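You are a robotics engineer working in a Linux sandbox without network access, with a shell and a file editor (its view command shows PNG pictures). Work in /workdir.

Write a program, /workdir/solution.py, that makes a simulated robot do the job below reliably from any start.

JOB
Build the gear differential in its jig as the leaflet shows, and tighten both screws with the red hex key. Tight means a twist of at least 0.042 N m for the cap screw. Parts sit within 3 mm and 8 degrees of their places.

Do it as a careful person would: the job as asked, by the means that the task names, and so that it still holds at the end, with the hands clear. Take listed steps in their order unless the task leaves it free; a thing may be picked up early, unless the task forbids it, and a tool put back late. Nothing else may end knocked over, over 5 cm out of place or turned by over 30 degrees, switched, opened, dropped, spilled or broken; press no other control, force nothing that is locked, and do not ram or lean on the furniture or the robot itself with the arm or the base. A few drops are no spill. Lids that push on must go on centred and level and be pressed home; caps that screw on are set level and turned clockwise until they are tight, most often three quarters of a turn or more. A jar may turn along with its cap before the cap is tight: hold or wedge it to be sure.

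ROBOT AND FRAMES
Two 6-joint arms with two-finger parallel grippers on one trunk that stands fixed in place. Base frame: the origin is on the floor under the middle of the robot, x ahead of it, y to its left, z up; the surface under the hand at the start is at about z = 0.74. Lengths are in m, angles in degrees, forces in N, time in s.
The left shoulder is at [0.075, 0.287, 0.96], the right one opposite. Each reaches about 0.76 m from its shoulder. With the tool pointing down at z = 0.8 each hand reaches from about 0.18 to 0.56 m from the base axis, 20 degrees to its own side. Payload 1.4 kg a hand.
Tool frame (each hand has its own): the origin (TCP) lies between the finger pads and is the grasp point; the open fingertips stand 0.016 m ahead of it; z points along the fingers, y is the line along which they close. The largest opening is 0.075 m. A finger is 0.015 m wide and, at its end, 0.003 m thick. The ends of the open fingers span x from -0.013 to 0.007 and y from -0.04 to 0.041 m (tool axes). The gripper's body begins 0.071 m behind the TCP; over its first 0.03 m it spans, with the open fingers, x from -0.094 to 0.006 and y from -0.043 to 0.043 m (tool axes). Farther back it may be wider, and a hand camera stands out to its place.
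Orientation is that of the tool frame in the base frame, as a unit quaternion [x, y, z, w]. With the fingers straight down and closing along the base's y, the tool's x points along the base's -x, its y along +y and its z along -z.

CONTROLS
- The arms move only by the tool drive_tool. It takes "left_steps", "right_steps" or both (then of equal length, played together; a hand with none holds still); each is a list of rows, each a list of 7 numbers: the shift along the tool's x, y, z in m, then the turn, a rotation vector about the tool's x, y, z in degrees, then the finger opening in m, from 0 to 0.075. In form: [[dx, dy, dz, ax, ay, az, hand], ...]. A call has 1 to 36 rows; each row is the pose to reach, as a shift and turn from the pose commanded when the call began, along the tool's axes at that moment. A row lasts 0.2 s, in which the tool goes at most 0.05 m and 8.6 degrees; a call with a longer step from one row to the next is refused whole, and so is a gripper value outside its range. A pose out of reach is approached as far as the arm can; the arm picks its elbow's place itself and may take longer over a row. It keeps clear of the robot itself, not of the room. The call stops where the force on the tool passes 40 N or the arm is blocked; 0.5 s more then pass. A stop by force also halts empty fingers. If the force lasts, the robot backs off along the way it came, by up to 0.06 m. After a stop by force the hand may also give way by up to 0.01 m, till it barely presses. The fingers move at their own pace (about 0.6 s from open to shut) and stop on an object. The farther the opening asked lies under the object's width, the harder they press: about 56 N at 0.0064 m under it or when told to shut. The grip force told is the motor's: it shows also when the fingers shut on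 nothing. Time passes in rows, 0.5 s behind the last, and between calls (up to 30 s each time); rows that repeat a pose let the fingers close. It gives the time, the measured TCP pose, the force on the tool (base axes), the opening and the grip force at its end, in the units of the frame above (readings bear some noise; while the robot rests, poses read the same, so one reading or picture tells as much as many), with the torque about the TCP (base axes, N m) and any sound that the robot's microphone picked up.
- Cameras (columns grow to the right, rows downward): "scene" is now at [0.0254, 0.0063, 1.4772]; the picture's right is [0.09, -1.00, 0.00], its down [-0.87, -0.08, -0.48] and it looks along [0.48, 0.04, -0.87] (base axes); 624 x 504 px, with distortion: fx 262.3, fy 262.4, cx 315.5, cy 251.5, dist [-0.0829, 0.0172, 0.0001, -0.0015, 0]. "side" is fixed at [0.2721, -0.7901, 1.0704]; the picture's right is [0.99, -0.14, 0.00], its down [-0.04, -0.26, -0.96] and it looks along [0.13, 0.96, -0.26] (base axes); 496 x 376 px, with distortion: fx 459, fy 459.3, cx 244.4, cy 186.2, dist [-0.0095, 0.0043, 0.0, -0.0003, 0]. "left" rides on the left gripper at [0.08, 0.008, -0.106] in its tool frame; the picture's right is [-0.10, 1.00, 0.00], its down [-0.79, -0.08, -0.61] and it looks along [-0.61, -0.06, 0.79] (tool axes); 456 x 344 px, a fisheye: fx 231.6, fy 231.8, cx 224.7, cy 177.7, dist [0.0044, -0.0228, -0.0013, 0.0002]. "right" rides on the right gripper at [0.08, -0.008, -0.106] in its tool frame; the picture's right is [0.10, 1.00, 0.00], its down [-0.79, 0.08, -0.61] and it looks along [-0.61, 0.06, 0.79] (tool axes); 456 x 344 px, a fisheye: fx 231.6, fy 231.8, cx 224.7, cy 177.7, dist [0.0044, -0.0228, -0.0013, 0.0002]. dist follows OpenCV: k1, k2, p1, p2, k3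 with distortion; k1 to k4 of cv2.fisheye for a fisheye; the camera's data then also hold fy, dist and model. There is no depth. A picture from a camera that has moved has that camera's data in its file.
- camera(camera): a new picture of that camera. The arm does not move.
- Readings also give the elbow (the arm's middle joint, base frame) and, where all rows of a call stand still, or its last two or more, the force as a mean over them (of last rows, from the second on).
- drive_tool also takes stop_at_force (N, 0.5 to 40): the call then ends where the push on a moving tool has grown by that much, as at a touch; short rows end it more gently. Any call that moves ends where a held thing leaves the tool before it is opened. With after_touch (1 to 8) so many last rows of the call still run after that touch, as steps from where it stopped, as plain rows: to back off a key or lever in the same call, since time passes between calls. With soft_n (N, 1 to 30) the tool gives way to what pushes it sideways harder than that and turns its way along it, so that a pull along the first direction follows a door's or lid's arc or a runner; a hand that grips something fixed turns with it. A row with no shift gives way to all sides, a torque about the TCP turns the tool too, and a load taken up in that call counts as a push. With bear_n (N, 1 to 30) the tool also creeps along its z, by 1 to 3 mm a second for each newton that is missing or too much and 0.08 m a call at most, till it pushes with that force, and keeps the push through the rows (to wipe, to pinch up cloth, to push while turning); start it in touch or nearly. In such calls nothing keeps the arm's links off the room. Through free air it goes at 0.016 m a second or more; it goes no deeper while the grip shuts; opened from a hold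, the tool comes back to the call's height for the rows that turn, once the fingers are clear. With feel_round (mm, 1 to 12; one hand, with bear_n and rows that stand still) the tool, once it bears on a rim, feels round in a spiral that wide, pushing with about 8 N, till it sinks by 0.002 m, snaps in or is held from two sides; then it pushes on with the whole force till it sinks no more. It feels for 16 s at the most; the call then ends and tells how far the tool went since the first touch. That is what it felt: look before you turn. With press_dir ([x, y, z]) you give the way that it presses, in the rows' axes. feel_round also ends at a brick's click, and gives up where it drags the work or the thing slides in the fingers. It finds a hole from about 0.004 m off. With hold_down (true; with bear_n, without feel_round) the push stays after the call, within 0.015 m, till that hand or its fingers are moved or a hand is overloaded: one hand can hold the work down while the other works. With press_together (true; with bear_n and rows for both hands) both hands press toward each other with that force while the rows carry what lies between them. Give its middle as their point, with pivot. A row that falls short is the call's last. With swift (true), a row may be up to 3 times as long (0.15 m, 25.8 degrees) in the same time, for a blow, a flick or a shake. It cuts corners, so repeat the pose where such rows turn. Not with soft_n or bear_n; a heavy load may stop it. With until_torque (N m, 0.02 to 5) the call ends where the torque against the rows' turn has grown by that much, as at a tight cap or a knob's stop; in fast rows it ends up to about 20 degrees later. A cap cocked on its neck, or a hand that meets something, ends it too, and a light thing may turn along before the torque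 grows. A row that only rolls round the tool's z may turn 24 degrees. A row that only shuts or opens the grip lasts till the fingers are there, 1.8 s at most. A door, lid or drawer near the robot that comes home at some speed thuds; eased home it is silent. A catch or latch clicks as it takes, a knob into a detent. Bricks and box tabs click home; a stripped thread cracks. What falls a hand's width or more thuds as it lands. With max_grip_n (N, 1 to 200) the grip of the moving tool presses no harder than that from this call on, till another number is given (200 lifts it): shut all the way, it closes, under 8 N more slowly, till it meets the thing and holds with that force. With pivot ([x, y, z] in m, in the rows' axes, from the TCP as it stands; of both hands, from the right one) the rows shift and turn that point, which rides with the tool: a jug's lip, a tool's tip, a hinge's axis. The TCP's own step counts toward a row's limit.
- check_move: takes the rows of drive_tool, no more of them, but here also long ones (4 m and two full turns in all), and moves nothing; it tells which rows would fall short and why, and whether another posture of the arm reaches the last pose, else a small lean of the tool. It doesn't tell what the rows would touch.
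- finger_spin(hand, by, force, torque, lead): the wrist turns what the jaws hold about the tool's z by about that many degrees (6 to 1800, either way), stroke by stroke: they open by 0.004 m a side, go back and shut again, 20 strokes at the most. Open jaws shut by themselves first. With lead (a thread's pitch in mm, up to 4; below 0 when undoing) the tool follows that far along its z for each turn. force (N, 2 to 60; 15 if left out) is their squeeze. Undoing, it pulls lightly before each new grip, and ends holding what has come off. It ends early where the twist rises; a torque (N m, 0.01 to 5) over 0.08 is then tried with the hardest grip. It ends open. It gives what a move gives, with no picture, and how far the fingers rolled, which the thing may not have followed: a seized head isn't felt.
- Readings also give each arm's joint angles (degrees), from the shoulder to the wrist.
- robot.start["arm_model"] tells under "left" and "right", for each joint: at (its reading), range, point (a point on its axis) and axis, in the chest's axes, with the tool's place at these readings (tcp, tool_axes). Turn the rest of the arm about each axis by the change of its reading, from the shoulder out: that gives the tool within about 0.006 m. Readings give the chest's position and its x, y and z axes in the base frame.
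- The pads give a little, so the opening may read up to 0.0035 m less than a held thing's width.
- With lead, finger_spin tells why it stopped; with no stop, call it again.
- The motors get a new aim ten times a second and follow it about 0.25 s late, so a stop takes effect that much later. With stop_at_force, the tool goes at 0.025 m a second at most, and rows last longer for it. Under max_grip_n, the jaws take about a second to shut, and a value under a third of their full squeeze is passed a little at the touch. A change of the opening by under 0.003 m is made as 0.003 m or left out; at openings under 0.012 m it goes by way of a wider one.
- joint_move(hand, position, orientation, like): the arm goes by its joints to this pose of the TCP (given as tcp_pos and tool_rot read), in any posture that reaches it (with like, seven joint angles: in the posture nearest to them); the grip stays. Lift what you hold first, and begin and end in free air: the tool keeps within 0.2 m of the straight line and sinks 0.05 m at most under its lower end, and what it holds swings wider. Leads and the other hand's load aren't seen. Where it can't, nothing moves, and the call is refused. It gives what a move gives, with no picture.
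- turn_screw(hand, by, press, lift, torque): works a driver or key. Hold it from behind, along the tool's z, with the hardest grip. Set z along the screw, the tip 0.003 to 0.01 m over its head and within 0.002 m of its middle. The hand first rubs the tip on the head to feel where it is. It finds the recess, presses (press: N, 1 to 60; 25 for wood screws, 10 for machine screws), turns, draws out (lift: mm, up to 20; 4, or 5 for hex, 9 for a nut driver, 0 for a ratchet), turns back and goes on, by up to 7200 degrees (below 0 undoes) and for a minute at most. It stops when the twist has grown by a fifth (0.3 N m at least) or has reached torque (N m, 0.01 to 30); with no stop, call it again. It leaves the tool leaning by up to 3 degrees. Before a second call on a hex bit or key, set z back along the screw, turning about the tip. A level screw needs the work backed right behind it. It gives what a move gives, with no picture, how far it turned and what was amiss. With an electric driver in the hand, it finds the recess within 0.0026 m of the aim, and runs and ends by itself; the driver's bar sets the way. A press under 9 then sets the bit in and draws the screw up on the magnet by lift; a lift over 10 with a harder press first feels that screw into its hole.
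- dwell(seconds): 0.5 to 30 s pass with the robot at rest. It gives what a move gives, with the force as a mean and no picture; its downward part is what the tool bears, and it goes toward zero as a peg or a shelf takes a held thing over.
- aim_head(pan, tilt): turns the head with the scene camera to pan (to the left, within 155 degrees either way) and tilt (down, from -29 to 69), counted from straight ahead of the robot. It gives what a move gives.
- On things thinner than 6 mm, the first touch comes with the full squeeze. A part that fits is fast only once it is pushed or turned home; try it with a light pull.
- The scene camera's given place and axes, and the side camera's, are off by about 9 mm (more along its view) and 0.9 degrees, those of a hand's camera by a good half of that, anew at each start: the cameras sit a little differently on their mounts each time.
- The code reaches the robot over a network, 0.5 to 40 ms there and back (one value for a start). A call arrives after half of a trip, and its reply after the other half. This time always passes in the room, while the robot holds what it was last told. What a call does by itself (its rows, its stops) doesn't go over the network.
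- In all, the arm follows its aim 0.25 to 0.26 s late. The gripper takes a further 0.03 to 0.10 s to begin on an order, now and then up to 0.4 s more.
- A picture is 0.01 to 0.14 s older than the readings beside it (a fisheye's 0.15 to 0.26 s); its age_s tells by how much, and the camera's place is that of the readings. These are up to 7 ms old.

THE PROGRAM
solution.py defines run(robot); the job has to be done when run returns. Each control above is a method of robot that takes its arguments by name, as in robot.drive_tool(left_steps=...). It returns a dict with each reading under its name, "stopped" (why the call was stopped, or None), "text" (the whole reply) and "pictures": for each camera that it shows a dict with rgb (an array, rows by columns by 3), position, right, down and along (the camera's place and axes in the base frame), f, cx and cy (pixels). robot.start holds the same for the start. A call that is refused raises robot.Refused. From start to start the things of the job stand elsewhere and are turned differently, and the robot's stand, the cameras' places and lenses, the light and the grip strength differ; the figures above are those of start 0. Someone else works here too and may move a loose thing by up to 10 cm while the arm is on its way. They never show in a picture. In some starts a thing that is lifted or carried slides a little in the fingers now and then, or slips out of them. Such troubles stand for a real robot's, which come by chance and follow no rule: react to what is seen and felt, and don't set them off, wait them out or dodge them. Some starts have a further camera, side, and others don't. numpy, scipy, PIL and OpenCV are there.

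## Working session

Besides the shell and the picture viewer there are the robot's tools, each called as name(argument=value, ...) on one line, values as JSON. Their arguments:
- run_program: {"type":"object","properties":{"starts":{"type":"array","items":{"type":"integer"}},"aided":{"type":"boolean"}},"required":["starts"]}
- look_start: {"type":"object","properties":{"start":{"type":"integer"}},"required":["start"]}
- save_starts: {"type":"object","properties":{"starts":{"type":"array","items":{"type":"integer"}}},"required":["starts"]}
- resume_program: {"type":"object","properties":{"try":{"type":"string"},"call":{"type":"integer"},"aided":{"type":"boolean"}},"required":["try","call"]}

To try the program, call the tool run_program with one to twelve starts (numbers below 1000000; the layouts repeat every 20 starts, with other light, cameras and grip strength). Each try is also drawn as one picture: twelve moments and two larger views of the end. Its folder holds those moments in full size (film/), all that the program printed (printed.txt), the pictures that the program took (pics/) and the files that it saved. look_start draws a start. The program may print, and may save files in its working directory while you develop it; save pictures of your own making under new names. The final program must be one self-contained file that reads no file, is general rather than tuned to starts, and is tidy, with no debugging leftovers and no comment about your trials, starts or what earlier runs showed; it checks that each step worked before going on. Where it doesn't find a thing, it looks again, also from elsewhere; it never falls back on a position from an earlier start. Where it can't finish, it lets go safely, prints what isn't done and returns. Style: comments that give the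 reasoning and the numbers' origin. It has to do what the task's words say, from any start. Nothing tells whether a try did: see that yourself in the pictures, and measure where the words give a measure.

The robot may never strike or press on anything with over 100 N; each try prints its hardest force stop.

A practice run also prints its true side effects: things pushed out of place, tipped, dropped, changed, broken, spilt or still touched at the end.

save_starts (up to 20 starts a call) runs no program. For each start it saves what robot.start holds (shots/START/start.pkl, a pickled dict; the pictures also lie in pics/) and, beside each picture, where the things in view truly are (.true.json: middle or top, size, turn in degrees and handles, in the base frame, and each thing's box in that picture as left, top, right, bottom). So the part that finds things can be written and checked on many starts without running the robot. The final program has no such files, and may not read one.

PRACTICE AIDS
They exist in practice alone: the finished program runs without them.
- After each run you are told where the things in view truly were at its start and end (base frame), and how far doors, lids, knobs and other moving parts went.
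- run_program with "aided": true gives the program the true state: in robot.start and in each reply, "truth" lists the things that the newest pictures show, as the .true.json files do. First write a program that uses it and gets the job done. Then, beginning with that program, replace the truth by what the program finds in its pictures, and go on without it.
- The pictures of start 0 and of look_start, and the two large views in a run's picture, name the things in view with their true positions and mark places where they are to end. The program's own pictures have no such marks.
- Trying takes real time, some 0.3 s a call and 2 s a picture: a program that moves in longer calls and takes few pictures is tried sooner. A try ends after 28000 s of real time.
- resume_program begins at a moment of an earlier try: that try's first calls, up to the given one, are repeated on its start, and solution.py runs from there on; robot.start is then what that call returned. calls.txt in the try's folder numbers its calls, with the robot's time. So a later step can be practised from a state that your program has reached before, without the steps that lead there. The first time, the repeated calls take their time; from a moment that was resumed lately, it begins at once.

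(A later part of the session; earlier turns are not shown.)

```bash
cd /workdir; cat src/e_world.py src/g_cell.py
```

```text
# ---------------------------------------------------------------------------- where things truly are

class Arm:
    """One arm's readings, and the corrections that turn them into true places.

    The corrections are joint offsets (0-5), the shoulder's place (6-11), the camera's seat (12-17), sag under
    the arm's weight (18-21) and a slack (22-27) for the rest, which holds near the present pose only.
    """

    SLACK = np.r_[[0.8 * MM] * 3, [0.15 * RAD] * 3]
    DOUBT = np.r_[[2.5 * RAD] * 6, [10 * MM] * 3, [0.3 * RAD] * 3, 4 * MM, 3 * MM, 6 * MM, [0.35 * RAD] * 3,
                  [0.8 * RAD] * 4, SLACK]

    def __init__(self, start, name):
        self.name, self.chain, self.fix = name, Chain(start, name), np.zeros(len(self.DOUBT))
        self.fix[18:22] = np.array([0.4, 0, 0.4, 1.0]) * RAD  # the usual sag of a level link
        self.opening = self.fingers = None
        self.read(start)
        self.seat = inv(self.chain.fk(self.q)) @ View(start["pictures"][name]).told

    def read(self, reply):
        told = frame(reply[self.name + "_tcp_pos"], Rotation.from_quat(reply[self.name + "_tool_rot"]).as_matrix())
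        joints = self.chain.joints(reply[self.name + "_joint angles"])
        # The joint readings are rounded to 0.1 degree, 0.7 mm at the tool; the tool's place is read more finely.
        J, weight = self.chain.jacobian(joints), np.diag([1e4] * 3 + [5e2] * 3)
        self.q = joints + np.linalg.lstsq(np.r_[weight @ J, 2e3 * np.eye(6)],
                                          np.r_[weight @ gap(told, self.chain.fk(joints)), np.zeros(6)], rcond=None)[0]
        self.force = np.array(reply[self.name + "_ft_force"])
        self.torque = np.array(reply[self.name + "_wrist_torque"])  #dev
        opening = reply[self.name + "_opening"]
        if self.opening is None or abs(opening - self.opening) > 0.15 * MM:
            self.opening, self.fingers = opening, finger_shape(opening)

    def bend(self, q, fix):
        fore, pitch = math.sin(q[1] + q[2] - self.chain.crank), q[1] + q[2] + q[3]
        return fix[:6] + [0, fix[18] * math.sin(q[1]) + fix[19] * fore, fix[20] * fore,
                          fix[21] * math.sin(pitch), 0.7 * fix[21] * math.sin(q[4]) * math.cos(pitch), 0]

    def stand(self, fix):
        return nudge(frame(self.chain.base), fix[6:12]) @ frame(-self.chain.base)

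    def tool(self, q=None, fix=None):
        q, fix = self.q if q is None else q, self.fix if fix is None else fix
        return nudge(self.stand(fix) @ self.chain.fk(q + self.bend(q, fix)), fix[22:])

    def eye(self, fix=None):
        """The camera in the tool's frame."""
        return self.seat @ nudge(np.eye(4), (self.fix if fix is None else fix)[12:18])

    def joints_for(self, T, margin=3 * RAD):
        """The readings at which the tool is truly at T; None if they are not well within the arm's range."""
        q = self.chain.ik(inv(self.stand(self.fix)) @ nudge(T, -self.fix[22:]))
        if q is None:
            return None
        q = q - self.bend(q - self.bend(q, self.fix), self.fix)
        # Near the stretched elbow small steps of the tool need large ones of the joints.
        fine = (q > self.chain.lo + margin).all() and (q < self.chain.hi - margin).all() and q[2] > self.chain.crank + 4 * margin
        return q if fine else None

    def leverage(self, about, camera=False):
        """How each correction shifts (at the point `about`) and turns what rides on the tool or on the camera."""
        def pose(fix):
            return self.tool(fix=fix) @ self.eye(fix) if camera else self.tool(fix=fix)
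        T = pose(self.fix)
        steps = np.array([pose(self.fix + 1e-6 * e) for e in np.eye(len(self.fix))]) @ inv(T) - np.eye(4)
        return np.r_[(steps[:, :3] @ np.r_[about, 1]).T, steps[:, (2, 0, 1), (1, 2, 0)].T] / 1e-6

    def body(self, T=None, fingers=None):
        T = self.tool() if T is None else T
        return [Thing(self.name + " fingers", fingers or self.fingers, T), Thing(self.name + " palm", PALM, T),
                Thing(self.name + " lens", LENS, T @ self.seat)]


class World:
    """The arms' corrections and the things' places, estimated together by a Kalman filter.

    The jig defines the frame. Every picture measures things against its camera, so what counts for a fit, the
    place of one thing against another, is known far better than the readings alone would tell.
    """

    def __init__(self, arms, names):
        self.arms, self.things, self.grips, self.slot = arms, {}, {}, {}
        n = 0
        for name, size in [(a.name, len(a.fix)) for a in arms] + [(name, 6) for name in names]:
            self.slot[name], n = slice(n, n + size), n + size
        self.P = np.zeros((n, n))
        for arm in arms:
            self.P[self.slot[arm.name], self.slot[arm.name]] = np.diag(arm.DOUBT ** 2)

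    def put(self, thing, cov, arm=None):
        """Starts a thing afresh at its present place, in `arm`'s fingers if given; `cov` is in the base's axes."""
        s, turn = self.slot[thing.name], np.kron(np.eye(2), thing.T[:3, :3])
        self.P[s], self.P[:, s] = 0, 0
        self.P[s, s] = turn.T @ cov @ turn
        self.things[thing.name] = thing
        self.grips.pop(thing.name, None)
        if arm:
            self.grips[thing.name] = arm, inv(arm.tool()) @ thing.T

    def loosen(self, thing, cov):
        s, turn = self.slot[thing.name], np.kron(np.eye(2), thing.T[:3, :3])
        self.P[s, s] += turn.T @ cov @ turn

    def forget(self, name):
        self.things.pop(name, None)
        self.grips.pop(name, None)

    def held(self, arm):
        return next((self.things[name] for name, (a, _) in self.grips.items() if a is arm), None)

    def shake(self, arm):
        """Widens the doubt about an arm's joint offsets and slack, so that a picture can set them right again."""
        s = self.slot[arm.name]
        self.P[s, s] += np.diag(np.r_[[0.8 * RAD] * 6, np.zeros(16), [4 * MM] * 3, [RAD] * 3] ** 2)

    def state(self):
        return self.P.copy(), [arm.fix.copy() for arm in self.arms], [t.T for t in self.things.values()], dict(self.grips)

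    def restore(self, state):
        self.P, fixes, places, self.grips = state
        for arm, fix in zip(self.arms, fixes):
            arm.fix = fix
        for thing, T in zip(self.things.values(), places):
            thing.T = T

    def read(self, reply):
        for arm in self.arms:
            before = arm.q
            arm.read(reply)
            way = np.abs(arm.q - before) @ [1, 1, 1, 0.6, 0.6, 0.3]
            # The slack is forgotten over some 25 degrees of joint travel, and play shows at the least movement.
            keep = math.exp(-way / (25 * RAD) - 0.02 * min(1, way / (0.7 * RAD)))
            s = slice(self.slot[arm.name].stop - 6, self.slot[arm.name].stop)
            arm.fix[22:] *= keep
            self.P[s] *= keep
            self.P[:, s] *= keep
            self.P[s, s] += np.diag(arm.SLACK ** 2) * (1 - keep ** 2)
        self.carry()

    def carry(self):
        for name, (arm, grip) in self.grips.items():
            self.things[name].T = arm.tool() @ grip

    def correct(self, A, S, found, left):
        """Takes in that the quantity A x, of covariance S, was `found`, with the covariance `left`."""
        K = self.P @ A.T @ np.linalg.inv(S)
        self.P -= K @ (S - left) @ K.T
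        x = K @ found
        for arm in self.arms:
            arm.fix += x[self.slot[arm.name]]
        for name, thing in self.things.items():
            mid = frame(thing.shape.mid)
            step = mid @ nudge(np.eye(4), x[self.slot[name]]) @ inv(mid)
            thing.T = thing.T @ step
            if name in self.grips:
                self.grips[name] = self.grips[name][0], self.grips[name][1] @ step
        self.carry()

    def leverage(self, thing, about):
        """How the state shifts (at the point `about`) and turns a thing."""
        A = np.zeros((6, len(self.P)))
        if thing.name in self.slot:
            R = thing.T[:3, :3]
            A[:, self.slot[thing.name]] = np.block([[R, np.cross(R.T, about - thing.centre()).T], [0 * R, R]])
        arm = self.grips[thing.name][0] if thing.name in self.grips else next(
            (a for a in self.arms if thing.name == a.name + " fingers"), None)
        if arm:
            A[:, self.slot[arm.name]] = arm.leverage(about)
        return A

    def scene(self, arm):
        """Everything that `arm`'s camera can see or that can hide something from it."""
        return list(self.things.values()) + [t for a in self.arms for t in a.body()[:1 if a is arm else 3]]

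    def orient(self, arm, view, marks):
        """Finds the camera roughly from all marks at once, while its place is too vague for any single one."""
        A = np.zeros((6, len(self.P)))
        A[:, self.slot[arm.name]] = arm.leverage(view.T[:3, 3], True)
        S = A @ self.P @ A.T
        if S[3:, 3:].trace() < (0.8 * RAD) ** 2:
            return True
        if locate_camera(view, marks, self.scene(arm), S)[0] < 0.4:
            return False
        noise = spread(3, 0.6)
        self.correct(A, S + noise, gap(view.T, arm.tool() @ arm.eye()), 0 * S)
        return True

    def measure(self, arm, view, thing, need):
        """Fits one thing in a picture and takes that in if at least the share `need` of its edges shows.

        Returns that share, or None if too little of the thing can be seen from there to tell.
        """
        view.T, scene, centre = arm.tool() @ arm.eye(), self.scene(arm), thing.centre()
        ray = centre - view.T[:3, 3]
        if unit(ray) @ view.T[:3, 2] < 0.25:
            return None
        edges = Edges(view, thing, scene)
        if edges.clean.sum() < 10:
            return None
        A = self.leverage(thing, centre)
        A[:, self.slot[arm.name]] -= arm.leverage(centre, True)
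        # Blur and glare move outlines by some tenths of a pixel: that mostly looks like another distance.
        pixel, size = norm(ray) / view.f[0], 2 * edges.px.std(0).max() + 3
        S = A @ self.P @ A.T + spread(0.12 * pixel / MM, 0.25 / size / RAD)
        S[:3, :3] += np.outer(ray, ray) * (0.3 / size) ** 2
        flow = edges.motion(centre)
        vague = math.sqrt(np.einsum("nij,jk,nik->", flow, S, flow) / len(flow))
        trial = thing.at(thing.T)
        score, left = fit_thing(trial, [view], scene, S, (None, 3, 2, 2) if vague > 2 else (3, 2))
        mid = frame(thing.shape.mid)
        found = gap(trial.T @ mid, thing.T @ mid)
        self.last = found, vague, found @ np.linalg.solve(S, found)  #dev
        if score >= need:
            self.correct(A, S, found, left)
            view.T = arm.tool() @ arm.eye()
        return score


# ---------------------------------------------------------------------------- the work place

KIND = {"jig": "jig", "gear board": "gear board", "flange board": "flange board", "case": "case", "lower sun": "sun",
        "cross": "cross", "upper sun": "sun", "gasket": "gasket", "ring": "ring", "first screw": "screw",
        "second screw": "screw", "key": "key", "bearing": "bearing", "cup": "cup"}
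MARKS = ("jig", "gear board", "flange board")
SCREWS = ("first screw", "second screw")
FIRM = 0.42  # share of its edges that a thing must show for a picture to be steadied by it
LIMB = 0.045  # half the thickness of an arm's links
# The robot won't be sent within x = 0.167, z = 0.86 of its own stand; commands lead the tool by another 12 mm.
STAND = np.array([0.178, 0.875])


def pointing(p, roll=0.0, pitch=0.0, side=0.0):
    """A tool frame at p with the fingers down, rolled about the vertical, then leaned (degrees)."""
    return frame(p, rz(roll * RAD) @ rx(side * RAD) @ ry((180 - pitch) * RAD))


def bearing(origin, point):
    """The direction of one point from another, in degrees."""
    return math.atan2(*(point - origin)[1::-1]) / RAD


def apart(a, b, far=0.04):
    """The gap between two things; gaps over `far` are given as `far`."""
    if norm(a.centre() - b.centre()) > a.shape.radius + b.shape.radius + far:
        return far
    for one, other in ((a, b), (b, a)):
        pts = apply(inv(other.T) @ one.T, one.shape.skin)
        pts = pts[((pts > other.shape.lo - far) & (pts < other.shape.hi + far)).all(1)]
        if len(pts):
            far = min(far, other.shape.distance(pts).min())
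    return far


def mean(scores):
    return sum(scores.values()) / max(1, len(scores))


def lowest(thing):
    return (thing.shape.skin @ thing.T[2, :3]).min() + thing.T[2, 3]


class Cell:
    """Both hands in their surroundings: looking, and getting about without touching anything."""

    def __init__(self, robot):
        self.robot, self.rng, self.walls = robot, np.random.default_rng(0), []
        self.left, self.right = self.hands = Hand(robot, "left"), Hand(robot, "right")
        self.world = self.left.world = self.right.world = World(self.hands, KIND)
        self.things = self.world.things
        self.stand = STAND.copy()
        self.firm = list(MARKS)  # things whose places can be trusted to steady a picture

    def other(self, hand):
        return self.left if hand is self.right else self.right

    def picture(self, hand):
        view = View(self.robot.camera(camera=hand.name)["pictures"][hand.name])
        view.T = hand.tool() @ hand.eye()
        # The gripper's rails hide all below a third of a focal length; the lens's circle ends at 0.98.
        y, x = np.indices(view.free.shape)
        view.free[(y > view.c[1] + 0.3 * view.f[1]) | (np.hypot(x - view.c[0], y - view.c[1]) > 0.96 * view.f[0])] = 0
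        view.balance()
        return view

    def steady(self, hand, view, firm):
        """Finds a picture's camera by firm things. Returns the share of its edges that each visible one shows."""
        view.T, scores = hand.tool() @ hand.eye(), {}
        if self.world.orient(hand, view, firm):
            for thing in firm:
                self.world.last = None  #dev
                scores[thing.name] = self.world.measure(hand, view, thing, FIRM)
                view.last[thing.name] = self.world.last  #dev
        return {name: score for name, score in scores.items() if score is not None}

    def look(self, hand, *wanted):
        """Takes a picture, finds its camera by the firm things, then measures the wanted ones. Returns the view."""
        view, world = self.picture(hand), self.world
        eye = world.slot[hand.name].start + 12
        if world.P.diagonal()[eye:eye + 3].max() > (0.6 * MM) ** 2 and not world.held(hand):
            world.measure(hand, view, hand.body()[0], 0.4)
        away = {self.things[name]: norm(self.things[name].centre() - view.T[:3, 3]) for name in self.firm}
        firm = [t for t in away if t not in wanted and (t.name in MARKS or away[t] < 0.26)]
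        firm.sort(key=lambda t: away[t] / math.sqrt(t.shape.radius))
        view.last = {}  #dev
        before, scores = world.state(), self.steady(hand, view, firm)
        # A poor match may mean that the arm is farther off than was thought, so it gets a wider search.
        if mean(scores) < 0.55:
            first = world.state()
            world.restore(before)
            world.shake(hand)
            wider = self.steady(hand, view, firm)
            print("   relocate", scores and round(mean(scores), 2), round(mean(wider), 2))  #dev
            if mean(wider) > max(FIRM, mean(scores) + 0.1):
                scores = wider
            else:
                world.restore(first)
        view.scores, view.steady = scores, max(scores.values(), default=0) >= FIRM
        # The boards lie loose, so one that fails to match where the jig does may have been pushed.
        for board in (t for t in firm if scores.get(t.name, 1) < 0.25 and t.name in MARKS and scores.get("jig", 0) > 0.55):
            before = world.state()
            world.loosen(board, spread([10, 10, 0], [0, 0, 5]))
            if (world.measure(hand, view, board, 0.6) or 0) < 0.6:
                world.restore(before)
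            else: print("   BOARD MOVED", board.name, world.last[0] * SC)  #dev
        for thing in wanted:
            world.last = None  #dev
            scores[thing.name] = world.measure(hand, view, thing, 0.28 if view.steady else 0.5)
            view.last[thing.name] = world.last  #dev
        view.T, view.own, view.cache = hand.tool() @ hand.eye(), world.scene(hand)[len(self.things):], {}
        dev_look(self, hand, view, wanted)  #dev
        return view

    def limbs(self, hand, q):
        pts = hand.chain.links(q + hand.bend(q, hand.fix))[1]
        pts[0] = pts[0] - 0.16 * Z  # the shoulder stands on a post
        return np.concatenate([np.linspace(pts[i], pts[i + 1], n) for i, n in ((0, 4), (1, 6), (2, 6), (3, 2))])

    def room(self, hand, q, fingers=None, load=None, skip=(), far=0.04):
        """The least gap between the arm at the joints q, with `load` (a thing and its grip), and all else."""
        T, other = hand.tool(q), self.other(hand)
        own = hand.body(T, fingers) + ([load[0].at(T @ load[1])] if load else [])
        rest = [t for t in self.things.values() if t.name not in skip and t.name != own[-1].name] + self.walls
        if "flange board" in self.things and "key" not in self.things:
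            rest.append(Thing("key", KEY_ROOM, self.things["flange board"].T))
        limbs = self.limbs(hand, q)
        far = min([far] + [lowest(t) - TABLE for t in own] + [t.distance(limbs).min() - LIMB for t in self.walls]
                  + [(t.distance(limbs[:7]) - 0.012 * (np.arange(7) < 4)).min() - LIMB for t in own])
        if T[0, 3] < 0.4:
            out = min((apply(t.T, t.shape.skin)[:, ::2] - self.stand).max(1).min() for t in hand.body(hand.chain.fk(q), fingers))
            far = far if out > 0 else min(far, out)
        if other.name not in skip:
            theirs, body = self.limbs(other, other.q), other.body()
            # The robot refuses to come near itself, so the arms keep a further 15 mm apart.
            far = min([far + 0.015, norm(limbs[:, None] - theirs, axis=2).min() - 2 * LIMB]
                      + [t.distance(limbs).min() - LIMB for t in body] + [t.distance(theirs).min() - LIMB for t in own]
                      + [apart(a, b, far + 0.015) for a in own for b in body]) - 0.015
        for a in own:
            for b in rest:
                far = apart(a, b, far)
        return far

    def load(self, hand):
        thing = self.world.held(hand)
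        return thing and (thing, self.world.grips[thing.name][1])

    def raised(self, hand, q, height):
        """Joints for the pose at q lifted by `height`, drawn in toward the shoulder as far as the reach needs."""
        T = hand.tool(q)
        inward = unit((hand.chain.base - T[:3, 3]) * [1, 1, 0])
        tries = (hand.joints_for(lifted(T, height * (Z + k * inward)), 1.5 * RAD) for k in (0, 0.25, 0.5, 1))
        return next((found for found in tries if found is not None), None)

    def route(self, hand, goal):
        """A joint path to the joints `goal` that keeps 25 mm from everything, or as much as its ends allow; or None.

        It also keeps 60 mm over the table, above any part that is not where it was last seen.
        """
        load = self.load(hand)
        fingers = None if load else finger_shape(max(hand.opening, hand.jaws))
        ends = [min(0.025, self.room(hand, q, fingers, load)) for q in (hand.q, goal)]
        places = [hand.tool(q)[:3, 3] for q in (hand.q, goal)]
        ceiling = TABLE + 0.06 + max(0.016, places[0][2] - lowest(load[0]) if load else 0)

        def spare(corners, least):
            worst, path = 1.0, []
            for a, b in zip(corners, corners[1:]):
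                path += list(np.linspace(a, b, 2 + int(np.abs(b - a) @ [1, 1, 1, 0.6, 0.6, 0.4] / (3 * RAD)))[1:])
            for i in self.rng.permutation(len(path)):
                p = hand.tool(path[i])[:3, 3]
                need = min([0.025] + [end - 0.003 + 0.25 * norm(p - place) for end, place in zip(ends, places)])
                height = min([ceiling] + [place[2] - 0.003 + 0.5 * norm((p - place)[:2]) for place in places])
                worst = min(worst, self.room(hand, path[i], fingers, load, far=0.026) - need, (p[2] - height) / 3)
                if worst < least:
                    break
            return worst, path

        best = -1.0, None
        heights = [(0, 0), (0.04, 0), (0, 0.04), (0.04, 0.04), (0.08, 0.04), (0.04, 0.08), (0.09, 0.09), (0.14, 0.14)]
        for i, (up, down) in enumerate(heights + list(self.rng.uniform(0, 0.14, (40, 2)))):
            corners = [hand.q, self.raised(hand, hand.q, up), self.raised(hand, goal, down), goal]
            if i >= len(heights):
                corners.insert(2, hand.joints_for(pointing(self.rng.uniform([0.2, -0.15, 0.92], [0.42, 0.15, 1.05])
                                                           + hand.chain.base[1] * Y, self.rng.uniform(-60, 60))))
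            best = max(best, spare([q for q in corners if q is not None], best[0]), key=lambda found: found[0])
            if best[0] >= 0:
                break
        if best[0] < 0: print("route", hand.name, i, round(best[0] * 1e3, 1), np.round(ends, 3))  #dev
        return best[1] if best[0] > -0.012 else None

    def travel(self, hand, goal, must=True):
        """Takes the hand through free air to the true pose `goal`. Returns whether there was a way."""
        if not hand.exact:
            hand.resync()
        path = self.route(hand, hand.follow([goal])[0])
        if path:
            hand.glide(path, 0.03 if self.world.held(hand) else 0.04)
        elif must:
            raise Trouble(f"the {hand.name} arm has no free way")
        return bool(path)

    def park(self, hand):
        place = pointing([0.25, math.copysign(0.42, hand.chain.base[1]), 0.98])
        if norm(hand.tool()[:3, 3] - place[:3, 3]) > 0.04:
            self.travel(hand, place)

    def behold(self, hand, point, course, slope, distance, *wanted, across=0.0):
        """Looks at `point` from about that distance, along a ray of about that course and slope from the vertical.

        The point comes to lie 22 degrees above the picture's middle, clear of the fingers; `across` is the tangent
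        of an angle by which it, and the ray, go to the side. Returns the view in a list, which is empty if there is
        no such view or its camera's place stays unknown.
        """
        eye = hand.eye()
        ray = eye[:3, :3] @ unit([across, -0.4, 1])
        changes = itertools.product(range(-120, 121, 20), range(-30, 31, 10), (0, 0.025, 0.05, 0.09), (0, -20, 20))
        blocks = [t for t in [*self.things.values(), *self.other(hand).body()] if t.distance(point) > 0.025]
        refusals = 0
        for turn, lean, farther, side in sorted(changes, key=lambda c: norm(np.array(c) / [40, 15, 0.03, 15])):
            T = pointing(point, course + turn, slope + lean - 15, side) @ frame(-eye[:3, 3] - ray * (distance + farther))
            q, camera = hand.joints_for(T, 6 * RAD), apply(T, eye[:3, 3])
            if (q is not None and refusals < 3 and q[3] > 0
                    and self.room(hand, q, SHAPES["open"], self.load(hand), far=0.025) >= 0.025
                    and trace(blocks, camera, unit(point - camera)[None])[0][0] > distance + farther - 0.03):
                hand.jaws = hand.jaws if self.world.held(hand) else 0.075
                self.dbg = turn, lean, farther, side, (q / RAD).round()  #dev
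                if not self.travel(hand, T, False):
                    refusals += 1
                    continue
                view = self.look(hand, *wanted)
                return [view] if view.steady else []
        return []
```

```bash
cd /workdir; cat src/h_find.py src/i_stock.py
```

```text
# ---------------------------------------------------------------------------- finding things

def tones(rgb):
    """Log brightness, red over green and green over blue: shade shifts mostly the first."""
    c = np.log(np.maximum(np.asarray(rgb, np.float32), 0) + 12)
    return np.stack([c[..., 1], c[..., 0] - c[..., 1], c[..., 1] - c[..., 2]], -1)


def within(polygon, xy, margin):
    """Whether points lie inside a convex polygon by at least the margin."""
    inward = unit(np.roll(polygon, 1, 0) - polygon)[:, ::-1] * [1, -1]
    inward *= np.sign((polygon.mean(0) - polygon[0]) @ inward[0])
    return np.all([(xy - p) @ n > margin for p, n in zip(polygon, inward)], 0)


def furniture(view):
    """From a picture of the whole table: its outline, the jig and boards, and the leaflet as an obstacle."""
    step, corner = 0.002, np.array([0.05, -0.9])
    xy = corner + step * np.stack(np.indices((550, 900)), -1)
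    px = view.project(np.concatenate([xy, np.full(xy.shape[:2] + (1,), TABLE + 0.008)], -1))
    light, red, yellow = np.moveaxis(tones(view.sample(px)) - tones(WOOD) * [1, 0, 0], -1, 0)
    wood = (light > -0.7) & (red > 0.07) & (red < 0.3) & (yellow > 0.18) & (yellow < 0.6) & view.usable(px)
    wood = cv2.morphologyEx(wood.astype(np.uint8), cv2.MORPH_OPEN, np.ones((5, 5)))
    _, labels, stats, _ = cv2.connectedComponentsWithStats(wood)
    if len(stats) < 2:
        raise Trouble("the table is not in view")
    hull = cv2.convexHull(cv2.findNonZero(np.isin(labels, 1 + np.flatnonzero(stats[1:, 4] > 0.2 * stats[1:, 4].max())).astype(np.uint8)))
    table = cv2.fillConvexPoly(np.zeros_like(wood), hull, 1) > 0
    white = table & (light > -0.35) & (np.abs(red) < 0.08) & (yellow < 0.16)
    blue = table & (red < -0.1) & (yellow < 0)

    def rectangle(mask, kind, least):
        """The place, within 45 degrees of square, where the kind's outline has most of `mask` in it and least round it."""
        half, best = SHAPES[kind].hi[:2], (least, None)
        grid = step * (np.stack(np.indices((141, 141)), -1) - 70)
        for yaw in np.arange(-44, 45, 2) * RAD:
            out = (np.abs(grid @ rz(yaw)[:2, :2]) - half).max(-1)
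            inner, outer = (out < 0) & (out > -0.025), (out > 0) & (out < 0.015)
            match = cv2.filter2D(mask.astype(np.float32), -1, inner / inner.sum() - outer / outer.sum())
            if match.max() > best[0]:
                best = match.max(), frame([*xy.reshape(-1, 2)[match.argmax()], TABLE], rz(yaw))
        if best[1] is None:
            raise Trouble(f"no {kind} in view")
        return best[1], (np.abs((xy - best[1][:2, 3]) @ best[1][:2, :2]) - half).max(-1) < 0.02

    marks, boards = [Thing("jig", SHAPES["jig"], rectangle(blue, "jig", 0.3)[0])], []
    for _ in range(2):
        T, covered = rectangle(white & (xy[..., 0] < marks[0].T[0, 3] + 0.16), "gear board", 0.45)
        white &= ~covered
        # The green gasket and the blue bearing tell the flange board.
        boards.append(((covered & (red < -0.15)).sum(), T))
    marks += [Thing(name, SHAPES[name], T) for name, (_, T) in zip(MARKS[1:], sorted(boards, key=lambda b: b[0]))]
    for thing in marks:
        fit_thing(thing, [view], [], spread([3, 3, 0.01], [0.01, 0.01, 2]), (2, 2))
    print("marks", [((t.T[:2, 3] * 1e3).round(1), round(rotvec(t.T)[2] / RAD, 1)) for t in marks])  #dev

    # The leaflet is the large white patch that is left; its foot is the patch's longest edge that faces the robot.
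    sheet = cv2.morphologyEx(white.astype(np.uint8), cv2.MORPH_OPEN, np.ones((3, 3)))
    _, labels, stats, _ = cv2.connectedComponentsWithStats(sheet)
    walls = []
    if len(stats) > 1 and stats[1:, 4].max() * step ** 2 > 0.01:
        ring = cv2.convexHull(cv2.findNonZero((labels == 1 + stats[1:, 4].argmax()).astype(np.uint8)))
        ring = corner + step * cv2.approxPolyDP(ring, 4, True)[:, 0, ::-1]
        a, b = max(((a, b) for a, b in zip(ring, np.roll(ring, 1, 0)) if (a + b)[0] / 2 < ring[:, 0].mean()),
                   key=lambda edge: abs(edge[0][1] - edge[1][1]))
        half = max(norm(b - a) / MM / 2, 210) + 10
        # It stands 270 mm high and leans back by some 27 degrees; the block is a little steeper.
        block = Block("white", [(x, y, z) for z, front in ((0, -5), (280, 110)) for x, y in
                                ((front, -half), (220, -half), (220, half), (front, half))])
        walls = [Thing("leaflet", Shape([block], 20), frame([*(a + b) / 2, TABLE], rz(math.atan((a - b)[0] / (b - a)[1]))))]
    return corner + step * hull[:, 0, ::-1], marks, walls


def level(view, boards):
    """Corrects the camera's height, which is told too roughly for the scale, by the boards' known size."""
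    for board in boards:
        ray, cov = board.centre() - view.T[:3, 3], spread(2, [0.3, 0.3, 1])
        cov[:3, :3] += np.outer(ray, ray) * 0.04 ** 2
        fit_thing(board, [view], [], cov, (3, 2, 2))
    view.T = lifted(view.T, TABLE - np.mean([board.T[2, 3] for board in boards]))


# Ranges of the three tones, brightness counted from the wood's, that each colour takes in light and shade.
HUES = dict(orange=((-9, 9), (0.36, 9), (0.55, 9)), glare=((-0.2, 9), (0.1, 0.4), (0.3, 9)), red=((-9, 9), (0.7, 9), (-9, 0.5)),
            gold=((-1.2, 9), (0.1, 0.4), (0.5, 9)), brass=((-1.6, 9), (0.05, 0.45), (0.22, 9)),
            green=((-9, 9), (-9, -0.25), (0.05, 9)), cyan=((-9, 9), (-9, -0.18), (-9, 0.05)),
            grey=((-1.3, 9), (-0.08, 0.08), (-0.12, 0.15)), dark=((-9, -0.7), (-0.15, 0.2), (-0.2, 0.28)))
# Each kind's colours, the telling one first; the kinds that are easiest to tell come first.
LOOKS = {"key": ("red", "grey"), "case": ("orange", "glare"), "gasket": ("green",), "bearing": ("cyan", "grey"),
         "ring": ("dark", "grey"), "cross": ("gold", "brass", "dark", "grey"), "sun": ("grey", "dark"),
         "cup": ("brass",), "screw": ("dark", "grey")}


class Clues:
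    """What a view shows that the table and the known things don't explain."""

    def __init__(self, view, marks, others, table):
        self.view, self.cache, free, eye = view, {}, view.free > 0, view.T[:3, 3]
        self.rays = view.rays(np.stack(np.indices(free.shape)[::-1], -1)).astype(np.float32)
        painted, depth, which = np.zeros(view.rgb.shape, np.float32), np.zeros(free.shape), np.full(free.shape, 99)
        depth[free], painted[free], which[free] = trace(marks + others + view.own, eye, self.rays[free])
        window, bright = np.ones((5, 5)), tones(WOOD) * np.float32([1, 0, 0])
        self.valid = cv2.erode((which < len(marks)).astype(np.float32), window)
        self.tones, due = tones(view.smooth(0.6)) - bright, tones(painted) - bright
        beyond = ~within(table, eye[:2] + depth[..., None] * self.rays[..., :2], 0.015)
        flats = [(np.abs(painted - PAINT[paint]) < 1).all(-1) & ~beyond for paint in ("wood", "white", "blue")]
        # The arm's shadow and the lens's falloff change slowly across the picture, so they are taken out.
        seen = self.tones.copy()
        for flat in flats:
            plain = flat & (self.valid > 0) & (np.abs(self.tones - due) < [0.9, 0.12, 0.25]).all(-1)
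            sums = cv2.GaussianBlur(np.dstack([(self.tones - due) * plain[..., None], plain]).astype(np.float32), (0, 0), 14)
            seen[flat] -= (sums[..., :3] / (sums[..., 3:] + 0.01))[flat]
        # The fixtures' walls may show any grey, the jig's also its blue, and the room any grey or brown.
        rough, low, high = sum(flats) == 0, due.copy(), due.copy()
        low[rough], high[rough] = (-9, -0.03, -0.05), (9, 0.05, 0.1)
        low[rough & (which == 0)], high[beyond] = (-9, -0.6, -0.5), (9, 0.3, 0.6)
        off = seen - seen.clip(cv2.erode(low, window), cv2.dilate(high, window))
        # Wood in a thing's shadow is darker and yellower.
        shade = flats[0] * off[..., 0].clip(-0.9, 0)
        off -= shade[..., None] * np.float32([0.7, -0.04, -0.2])
        self.odd = 1 - np.exp(-((off / [0.22, 0.12, 0.2]) ** 2).sum(-1) ** 2).astype(np.float32)
        tint = off / np.float32([0.25, 0.05, 0.1])
        self.tint = (tint / np.sqrt(1 + (tint ** 2).sum(-1, keepdims=True))).astype(np.float32)
        self.telling = 1 - 0.8 * cv2.dilate(rough.astype(np.float32), window)

    def hide(self, thing):
        mask = np.zeros(self.valid.shape, np.uint8)
        cv2.fillConvexPoly(mask, cv2.convexHull(self.view.project(apply(thing.T, thing.shape.skin)).astype(np.int32)), 1)
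        near = mask > 0
        mask[near] = trace([thing], self.view.T[:3, 3], self.rays[near])[2] >= 0
        self.valid[cv2.dilate(mask, np.ones((7, 7))) > 0] = 0

    def evidence(self, hues):
        """For each pixel from -1, surely not, to 1, surely a thing of these colours."""
        if hues not in self.cache:
            fits = 0
            for low, high in (np.float32(HUES[hue]).T for hue in hues):
                off = (self.tones - self.tones.clip(low, high)) / np.float32([0.2, 0.06, 0.1])
                fits = np.maximum(fits, np.exp(-(off ** 2).sum(-1)))
            self.cache = {hues: self.odd * (1.3 * fits - 0.3) - (1 - self.odd) * (1 - fits + 0.4 * fits * self.telling)}
        return self.valid * self.cache[hues]

    def at(self, picture, pts):
        px = self.view.project(pts).astype(np.float32)
        return cv2.remap(picture, px.reshape(-1, px.shape[-2], 2), None, cv2.INTER_LINEAR).reshape(px.shape[:-1] + picture.shape[2:])


# How many times a kind looks nearly the same in one turn about its axis (0: from all sides), and in how many
# of those it truly is the same.
FOLDS = {"case": (0, 2), "sun": (0, 0), "cross": (4, 4), "gasket": (0, 4), "ring": (0, 4), "bearing": (0, 0),
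         "cup": (0, 2), "screw": (0, 0), "key": (2, 2)}
REVERSIBLE = ("cross", "gasket")


def attitudes(folds, most):
    """Orientations about 15 degrees apart, tilted by up to `most` degrees."""
    found = []
    for tilt in np.arange(0, most + 1, 15) * RAD:
        for way in np.linspace(0, 2 * math.pi, max(1, round(24 * math.sin(tilt))), endpoint=False):
            found += [rz(way) @ ry(tilt) @ rz(spin * RAD - way) for spin in (range(0, 360 // folds, 15) if folds else (0,))]
    return np.array(found)


def across(ray):
    """Two axes square to a ray that points down."""
    side = unit(np.cross(ray, X))
    return np.array([side, np.cross(unit(ray), side)])


class Finder:
    """Finds loose parts in views whose cameras are known: by colour, then by silhouette, then by edges."""

    def __init__(self, views, marks, others, table, near=(0.45, 0), reach=0.62):
        self.known = marks + others
        self.clues = [Clues(view, marks, others, table) for view in views]
        x, y = (np.arange(c - reach, c + reach, 0.003) for c in near[:2])
        self.floor = np.stack(np.meshgrid(x[(x > 0.1) & (x < 0.78)], y, [TABLE], indexing="ij"), -1)[:, :, 0]
        self.open = within(table, self.floor[..., :2], 0.01)

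    def spots(self, kind, count):
        """The places where most views agree on a patch of the kind's telling colour and size."""
        shape, votes = SHAPES[kind], []
        size = min(shape.hi[1], 0.014)
        maps = []
        for clue in self.clues:
            seen, blur = clue.evidence(LOOKS[kind][:1]).clip(0), max(1, 0.6 * size * clue.view.f[0] / 0.25)
            maps.append(cv2.GaussianBlur(seen, (0, 0), blur) - 0.8 * cv2.GaussianBlur(seen, (0, 0), 4 * blur))
        heights = np.r_[0.006, 0.015, shape.skin[:, 2].mean() + np.array([0, 0.008, 0.016])]
        for height in heights:
            total, weight = 0, 0.5
            for clue, picture in zip(self.clues, maps):
                pts = self.floor + height * Z
                near = np.minimum(1, (0.27 / norm(pts - clue.view.T[:3, 3], axis=-1)) ** 3)
                seen, valid = np.moveaxis(clue.at(np.dstack([picture, clue.valid]), pts), -1, 0)
                total, weight = total + near * seen, weight + near * valid
            votes.append(total / weight * self.open)
        level, votes, found = np.argmax(votes, 0), np.max(votes, 0), []
        while len(found) < count and votes.max() > 0.03:
            i = np.unravel_index(votes.argmax(), votes.shape)
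            found.append(self.floor[i] + heights[level[i]] * Z)
            print("   spot", kind, (found[-1] * 1e3).round(0), votes.max().round(2))  #dev
            votes[norm(self.floor - self.floor[i], axis=-1) < shape.radius + 0.003] = 0
        return found

    def witnesses(self, point, radius):
        """Up to five clues that show the point well, from sides as different as may be."""
        ball = point + radius * np.r_[np.eye(3), -np.eye(3), [[0, 0, 0]]]
        pool = [(clue.at(clue.valid, ball).mean() * 0.25 / norm(clue.view.T[:3, 3] - point), clue) for clue in self.clues]
        chosen = []
        while pool and len(chosen) < 5:
            def worth(entry):
                ways = [unit(clue.view.T[:3, 3] - point) for clue in [entry[1]] + chosen]
                return entry[0] * min([1] + [0.3 + 2 * norm(way - ways[0]) for way in ways[1:]])
            best = max(pool, key=worth)
            if worth(best) < 0.2:
                break
            pool.remove(best)
            chosen.append(best[1])
        return chosen

    def poses(self, kind, point, clues):
        """Poses near `point`, the best first, by how well their silhouettes and dark patches match the clues."""
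        shape, turns = SHAPES[kind], attitudes(FOLDS[kind][0], 180 if kind == "sun" else 105)
        anchor = shape.skin.mean(0)
        cell = min(0.0032, norm(shape.skin - anchor, axis=1).max() / 11.4)
        grains = np.stack(np.meshgrid(*[np.arange(lo, hi + cell / 2, 0.6 * cell) for lo, hi in zip(shape.lo, shape.hi)]), -1).reshape(-1, 3)
        grains = grains[(np.abs(shape.distance(grains) + 0.5 * cell) < 0.6 * cell) & (norm(grains - anchor, axis=1) < 12.4 * cell)]
        light, grains = tones(shape.colour)[np.abs([p.distance(grains) for p in shape.pieces]).argmin(0), 0], grains - anchor
        reach = math.ceil((0.006 + 0.4 * shape.radius) / cell)
        # Whatever its attitude, a part rests on the table, a board or a stand: 0 to 20 mm up.
        shifts = np.stack(np.meshgrid(*[np.arange(-reach, reach + 1) * cell] * 2, np.arange(0, 0.0201, max(0.002, cell))), -1).reshape(-1, 3)
        rests = np.c_[np.tile(point[:2], (len(turns), 1)), TABLE - (turns[:, 2] @ (shape.skin - anchor).T).min(1)]
        total, area = np.zeros((len(turns), len(shifts)), np.float32), 0
        for clue in clues:
            eye = clue.view.T[:3, 3]
            ray, axes, span = unit(point - eye), across(point - eye), 3 * reach + 12
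            pts = point + cell * (np.stack(np.indices((2 * span + 1,) * 2), -1) - span) @ axes
            seen, bright = clue.at(clue.evidence(LOOKS[kind]), pts), clue.at(clue.tones[..., 0].copy(), pts)
            bright = seen.clip(0) * (bright - (bright * seen.clip(0)).sum() / (seen.clip(0).sum() + 1e-6)).clip(-1, 1)
            windows = np.lib.stride_tricks.sliding_window_view(np.dstack([seen, bright]), (25, 25), (0, 1)).reshape(-1, 1250)
< truncated lines 243-277 >
...int))
                girth = tries[:, None, :3] + radius * (sines * side + np.sqrt(1 - sines ** 2) * np.cross(side, axes))
                tint = clue.at(clue.tint * clue.valid[..., None], girth[:, :, None] + lengths * axes[:, None])
                total = total + norm(tint.mean(2), axis=-1).mean(1) / norm(clue.view.T[:3, 3] - point)
            return total

        best = np.array([[*point[:2], TABLE + radius + floor, angle] for floor in (0, 7.8 * MM) for angle in np.arange(8) * math.pi / 8])
        for size, count in ((6, 3000), (3, 800), (1.5, 400), (0.7, 300), (0.3, 200)):
            tries = best[rng.integers(len(best), size=count)] + size * np.array([MM, MM, 0, 2.5 * RAD]) * rng.standard_normal((count, 4))
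            best = tries[np.argsort(-stripes(tries))[:12]]
        T = frame(best[0, :3], rz(best[0, 3]) @ ry(90 * RAD))
        spins = np.arange(0, 360, 10) * RAD
        normals, breaks = np.c_[np.cos(spins), np.sin(spins), 0 * spins], np.zeros((2, len(spins)))
        mantle = apply(T, radius * normals[:, None] + np.array([-7.5, -6, -4.5, -1, 0, 1, 4.5, 6, 7.5])[:, None] * MM * Z)
        for clue in clues:
            facing = (normals @ T[:3, :3].T @ unit(clue.view.T[:3, 3] - point) - 0.35).clip(0, 0.3) * clue.at(clue.valid, mantle).min(1)
            thirds = clue.at(clue.tones / np.float32([1, 0.5, 0.8]), mantle).reshape(-1, 3, 3, 3).mean(2)
            breaks += facing * np.minimum(norm(thirds[:, ::2] - thirds[:, 1:2], axis=-1), 0.6).T ** 2
        breaks = breaks[:, :18] + breaks[:, 18:]
        breaks = breaks + np.roll(breaks, 1, 1) + np.roll(breaks, -1, 1)
        end, spin = np.unravel_index(breaks.argmax(), breaks.shape)
        self.dbg = breaks.max(1).round(3)  #dev
        print("     lying cup", self.dbg, round(best[0, 3] / RAD), end)  #dev
        return T @ frame(R=rz(spins[spin]) @ rx(math.pi * (1 - end))) @ frame(-shape.mid)

    def refine(self, thing, views):
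        """Fits a part's edges. Returns the share of them that shows, and the covariance of its pose."""
        rough, true = FOLDS[thing.name]
        fit_thing(thing, views, self.known, spread(2, 6), (3, 3, 2))
        if true and not rough:
            spins = [thing.at(thing.T @ frame(R=rz(a * RAD))) for a in range(0, 360 // true, 9)]
            scores = np.array([agreement([Edges(view, t, self.known, 200) for view in views]) for t in spins])
            peaks = np.argsort(-scores * (scores >= np.maximum(np.roll(scores, 1), np.roll(scores, -1))))[:3]
            thing.T = max((spins[i] for i in peaks), key=lambda t: fit_thing(t, views, self.known, spread(2, 5), (3, 2))[0]).T
        score, cov = fit_thing(thing, views, self.known, spread(2, 5), (2, 2))
        # A part that stands level is known better than pictures can tell.
        slant = np.cross(thing.T[:3, 2], Z) * np.sign(thing.T[2, 2])
        if norm(slant) < 8 * RAD:
            level = thing.at(nudge(thing.T @ frame(thing.shape.mid), np.r_[0, 0, 0, slant]) @ frame(-thing.shape.mid))
            fit = fit_thing(level, views, self.known, spread(2, [0.3, 0.3, 3]), (2, 2))
            if fit[0] > score - 0.02 - 0.06 * (1 - norm(slant) / (8 * RAD)):
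                thing.T, (score, cov) = level.T, fit
        if thing.name in REVERSIBLE and thing.T[2, 2] < 0:
            thing.T = thing.T @ frame(2 * thing.shape.mid, rx(math.pi))
        return score, cov

    def cover(self, thing, clues):
        """The evidence within a part's silhouette, less the like evidence just outside it, as a share of its
        area, and how many views' worth of that area is not hidden."""
        grid, total, area, shown = 1.3 * thing.shape.radius * (np.stack(np.indices((61, 61)), -1) / 30 - 1), 0, 1e-9, 0
        for clue in clues:
            eye = clue.view.T[:3, 3]
            pts = thing.centre() + grid @ across(thing.centre() - eye)
            inside = (trace([thing], eye, unit(pts - eye).reshape(-1, 3))[2] >= 0).reshape(61, 61)
            rim = (cv2.dilate(inside.astype(np.uint8), np.ones((9, 9))) > 0) & ~inside
            seen, weight = clue.at(clue.evidence(LOOKS[thing.name]), pts), norm(thing.centre() - eye) ** -2
            total += weight * (seen[inside].sum() - seen[rim].clip(0).sum())
            valid = clue.at(clue.valid, pts)[inside].sum()
            area, shown = area + weight * (valid + 0.1 * inside.sum()), shown + valid / (inside.sum() + 1)
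        return total / area, shown

    def merit(self, thing, score, clues):
        """How well a part, of whose edges the share `score` shows, is borne out: 0.7 to 1.2 for true ones."""
        # It has to rest on something, without sinking into anything.
        rest = min([lowest(thing) - TABLE] + [apart(thing, other) for other in self.known])
        cover, shown = self.cover(thing, clues)
        print("     pose %.2f %.2f" % (cover, score), len(clues), round(shown, 1), (thing.centre() * 1e3).round(1), "tilt %.0f" % (math.acos(thing.T[2, 2]) / RAD), "rest %.1f" % (rest * 1e3))  #dev
        return (score + 0.4 * cover) * min(1, 0.5 + 0.2 * shown) - 0.04 * max(0, rest / MM - 2) - 0.08 * max(0, -rest / MM - 1.5)

    def identify(self, kind, point):
        """The part of a kind that best fits what is seen at `point`, in a list, as (merit, part, covariance)."""
        clues, fits = self.witnesses(point, SHAPES[kind].hi[1]), []
        if len(clues) < 2:
            return []
        for T in itertools.islice(self.poses(kind, point, clues), 8):
            if len(fits) >= 4 and max(fit[0] for fit in fits) > 0.75:
                break
            thing = Thing(kind, SHAPES[kind], T)
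            score, cov = self.refine(thing, [clue.view for clue in clues])
            fits.append((self.merit(thing, score, clues), thing, cov))
        if kind == "cup":
            # A lying cup's edges are faint, so it falls short of a standing one's merit by about 0.3.
            thing = Thing(kind, SHAPES[kind], self.lying_cup(point, clues))
            score = agreement([Edges(clue.view, thing, self.known) for clue in clues])
            fits = [fit for fit in fits if fit[1].T[2, 2] > 0.7]
            fits.append((self.merit(thing, score, clues) + 0.3, thing, spread([0.7, 0.7, 0.2], [0.5, 0.5, 1.5])))
        return sorted(fits, key=lambda fit: -fit[0])[:1]

    def find(self, kind, count=1):
        """Up to `count` parts of a kind, each as (merit, part, covariance)."""
        found = []
        for point in self.spots(kind, 3 * count + 1):
            sure = [thing for merit, thing, _ in found if merit > 0.8]
            if len(sure) < count and all(norm(thing.centre() - point) > thing.shape.radius for thing in sure):
                found += self.identify(kind, point)
        chosen = []
        for merit, thing, cov in sorted(found, key=lambda fit: -fit[0]):
            distinct = all(norm(thing.centre() - c[1].centre()) > 1.2 * thing.shape.hi[1] and apart(thing, c[1]) > -0.003 for c in chosen)
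            if merit > (0.6 if kind == "screw" else 0.45) and len(chosen) < count and distinct:
                chosen.append((merit, thing, cov))
        for _, thing, _ in chosen:
            self.known = self.known + [Thing(f"{kind} {len(self.known)}", thing.shape, thing.T)]
            for clue in self.clues:
                clue.hide(thing)
        return chosen


# ---------------------------------------------------------------------------- keeping track of the parts

# Where each hand looks round its board, mirrored for the right one: offset (m), course, slope, distance.
SURVEY = ((0, -0.07, -10, 15, 0.27), (0.09, -0.05, -45, 25, 0.23), (-0.09, -0.05, -80, 15, 0.23),
          (-0.08, 0.09, 20, 5, 0.23), (0.07, 0.09, 50, 25, 0.23))
WIDER = ((0, -0.17, -60, 20, 0.22), (0.13, -0.17, -30, 25, 0.22), (-0.11, -0.14, -110, 15, 0.22), (0.14, 0.04, 0, 25, 0.2),
         (0, 0.16, 70, 20, 0.22), (-0.12, 0.05, 80, 10, 0.2), (0, 0, 40, 20, 0.2))
PRESENT = 0.2  # share of its edges that a part shows at its place; where it is not, less than 0.11 seem to show


class Stock(Cell):
    """Finds the fixtures and the parts, and finds parts again that have been moved or dropped."""

    def __init__(self, robot):
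        super().__init__(robot)
        self.table, self.last_seen, self.sightings = None, {}, {}

    def find_furniture(self):
        for hand in self.hands:
            self.park(hand)
        for pan, tilt in ((0, 60), (0, 52), (15, 66), (-15, 56)):
            self.left.call("aim_head", pan=pan, tilt=tilt)
            self.left.call("dwell", seconds=0.6)
            view = View(self.robot.camera(camera="scene")["pictures"]["scene"])
            view.balance()
            try:
                level(view, furniture(view)[1][1:])
                self.table, (jig, *boards), self.walls = furniture(view)
                break
            except Trouble as trouble:
                print(trouble)
        else:
            raise Trouble("the jig and the boards were not found")
        self.world.put(jig, spread(0.001, 0.001))
        for board in boards:
            self.world.put(board, spread([4, 4, 0.1], [0.02, 0.02, 2]))
        # The jig sets the frame, so the head camera's error, some 12 mm and a degree, is now the arms'.
        common = np.zeros((len(self.world.P), 6))
        for hand in self.hands:
            start = self.world.slot[hand.name].start + 6
            common[start:start + 6] = np.block([[np.eye(3), np.cross(np.eye(3), hand.chain.base - jig.centre()).T],
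                                                [np.zeros((3, 3)), np.eye(3)]])
        self.world.P += common @ spread([12, 12, 0], [0, 0, 1.5]) @ common.T

    def survey(self, stations):
        """Views over the table with both hands."""
        views = []
        for hand, side in ((self.left, 1), (self.right, -1)):
            board = max(MARKS[1:], key=lambda name: side * self.things[name].T[1, 3])
            self.park(self.other(hand))
            for x, y, course, slope, distance in stations:
                point = self.things[board].T[:3, 3] + [x, side * y, 0.008]
                views += self.behold(hand, point, side * course, slope, distance)
        self.park(self.right)
        # The first pictures were taken while the boards' places were still vague.
        for view in views:
            before = view.T
            locate_camera(view, [self.things[name] for name in MARKS], self.walls, spread(2, 0.5))
            view.own, view.cache = [t.at(view.T @ inv(before) @ t.T) for t in view.own], {}
        return views

    def seek(self, names, views, *area):
        """Enters those of the named parts that the views show. Returns the merit of each that was found."""
        others = self.walls + [t for t in self.things.values() if t.name not in MARKS + tuple(names)]
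        finder, merits = Finder(views, [self.things[name] for name in MARKS], others, self.table, *area), {}
        for kind in LOOKS:
            wanted = [name for name in KIND if name in names and KIND[name] == kind]
            found = finder.find(kind, len(wanted)) if wanted else []
            # Of the two suns, the one that is more head up goes in first.
            for name, (merit, thing, cov) in zip(wanted, sorted(found, key=lambda fit: -fit[1].T[2, 2])):
                name = wanted[-1] if kind == "sun" and thing.T[2, 2] < -0.5 and wanted[-1] not in merits and len(found) == 1 else name
                self.world.put(Thing(name, thing.shape, thing.T), cov + spread(0.5, 0.7))
                merits[name], self.last_seen[name], self.sightings[name] = merit, thing.centre(), views
                dev_thing(self, name, "found %.2f" % merit)  #dev
        for view in views:
            view.cache = {}
        return merits

    def take_stock(self):
        self.find_furniture()
        views = []
        for stations in (SURVEY, WIDER):
            views += self.survey(stations)
            self.seek([name for name in KIND if name not in self.things], views)
            if len(self.things) == len(KIND):
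                break

    def nearer(self, point):
        return min(self.hands, key=lambda hand: norm(hand.chain.base - point))

    def look_round(self, point, turns, slope, distance, *wanted, hand=None):
        """Views of a point with the given or the nearer hand, from bearings turned by `turns` from the arm's own."""
        hand = hand or self.nearer(point)
        course = bearing(hand.chain.base, point)
        if any(thing.name in SCREWS for thing in wanted) and point[2] > TABLE + 0.06:
            # On the dark ring a screw's head stands out only when it is seen outward, across the ring's edge.
            course, slope = bearing(self.things["ring"].centre(), point), 55
            hand = min(self.hands, key=lambda h: abs(wrap(bearing(h.chain.base, point) - course, 360)))
        self.park(self.other(hand))
        return sum((self.behold(hand, point, course + turn, slope, distance, *wanted) for turn in turns), [])

    def hunt(self, name):
        """Looks for a part that is not at its place: nearby first, then all over the table."""
        self.world.forget(name)
        if name in self.last_seen:
            point = np.r_[self.last_seen[name][:2], TABLE + 0.01]
            views = self.look_round(point, (70, 25, -25, -70), 12, 0.25)
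            if self.seek([name], views, point, 0.16).get(name, 0) > 0.6:
                return
            self.world.forget(name)
        views = []
        for stations in (SURVEY, WIDER):
            views += self.survey(stations)
            if self.seek([name], views):
                return
        raise Trouble(f"the {name} was not found")

    def study(self, name):
        """Finds a loose part's exact pose in close views."""
        for _ in range(3):
            if name not in self.things:
                self.hunt(name)
            thing = self.things[name]
            point = thing.centre()
            views = self.look_round(point, (-55, 55, 0), 25, 0.18, thing)
            if name == "cup" and thing.T[2, 2] < 0.7:
                # A slot that lies level shows only from the side.
                hand = self.nearer(point)
                turn = wrap(bearing(np.zeros(3), thing.T[:3, 2]) + 90 - bearing(hand.chain.base, point), 180)
                views += self.look_round(point, (turn - 20, turn + 20), 55, 0.17, thing)
            score = max([view.scores.get(name) or 0 for view in views], default=0)
            if score > PRESENT:
                older = [view for view in self.sightings.get(name, ()) if view.usable(view.project(point))]
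                views += sorted(older, key=lambda view: norm(view.T[:3, 3] - point))[:2]
            # The search by silhouette knows only parts that lie low, not those on the assembly.
            if lowest(thing) < TABLE + 0.024 and self.seek([name], views, point, 0.018) or score > 2 * PRESENT:
                return self.things[name]
            self.world.forget(name)
        raise Trouble(f"the {name} can't be made out")
```

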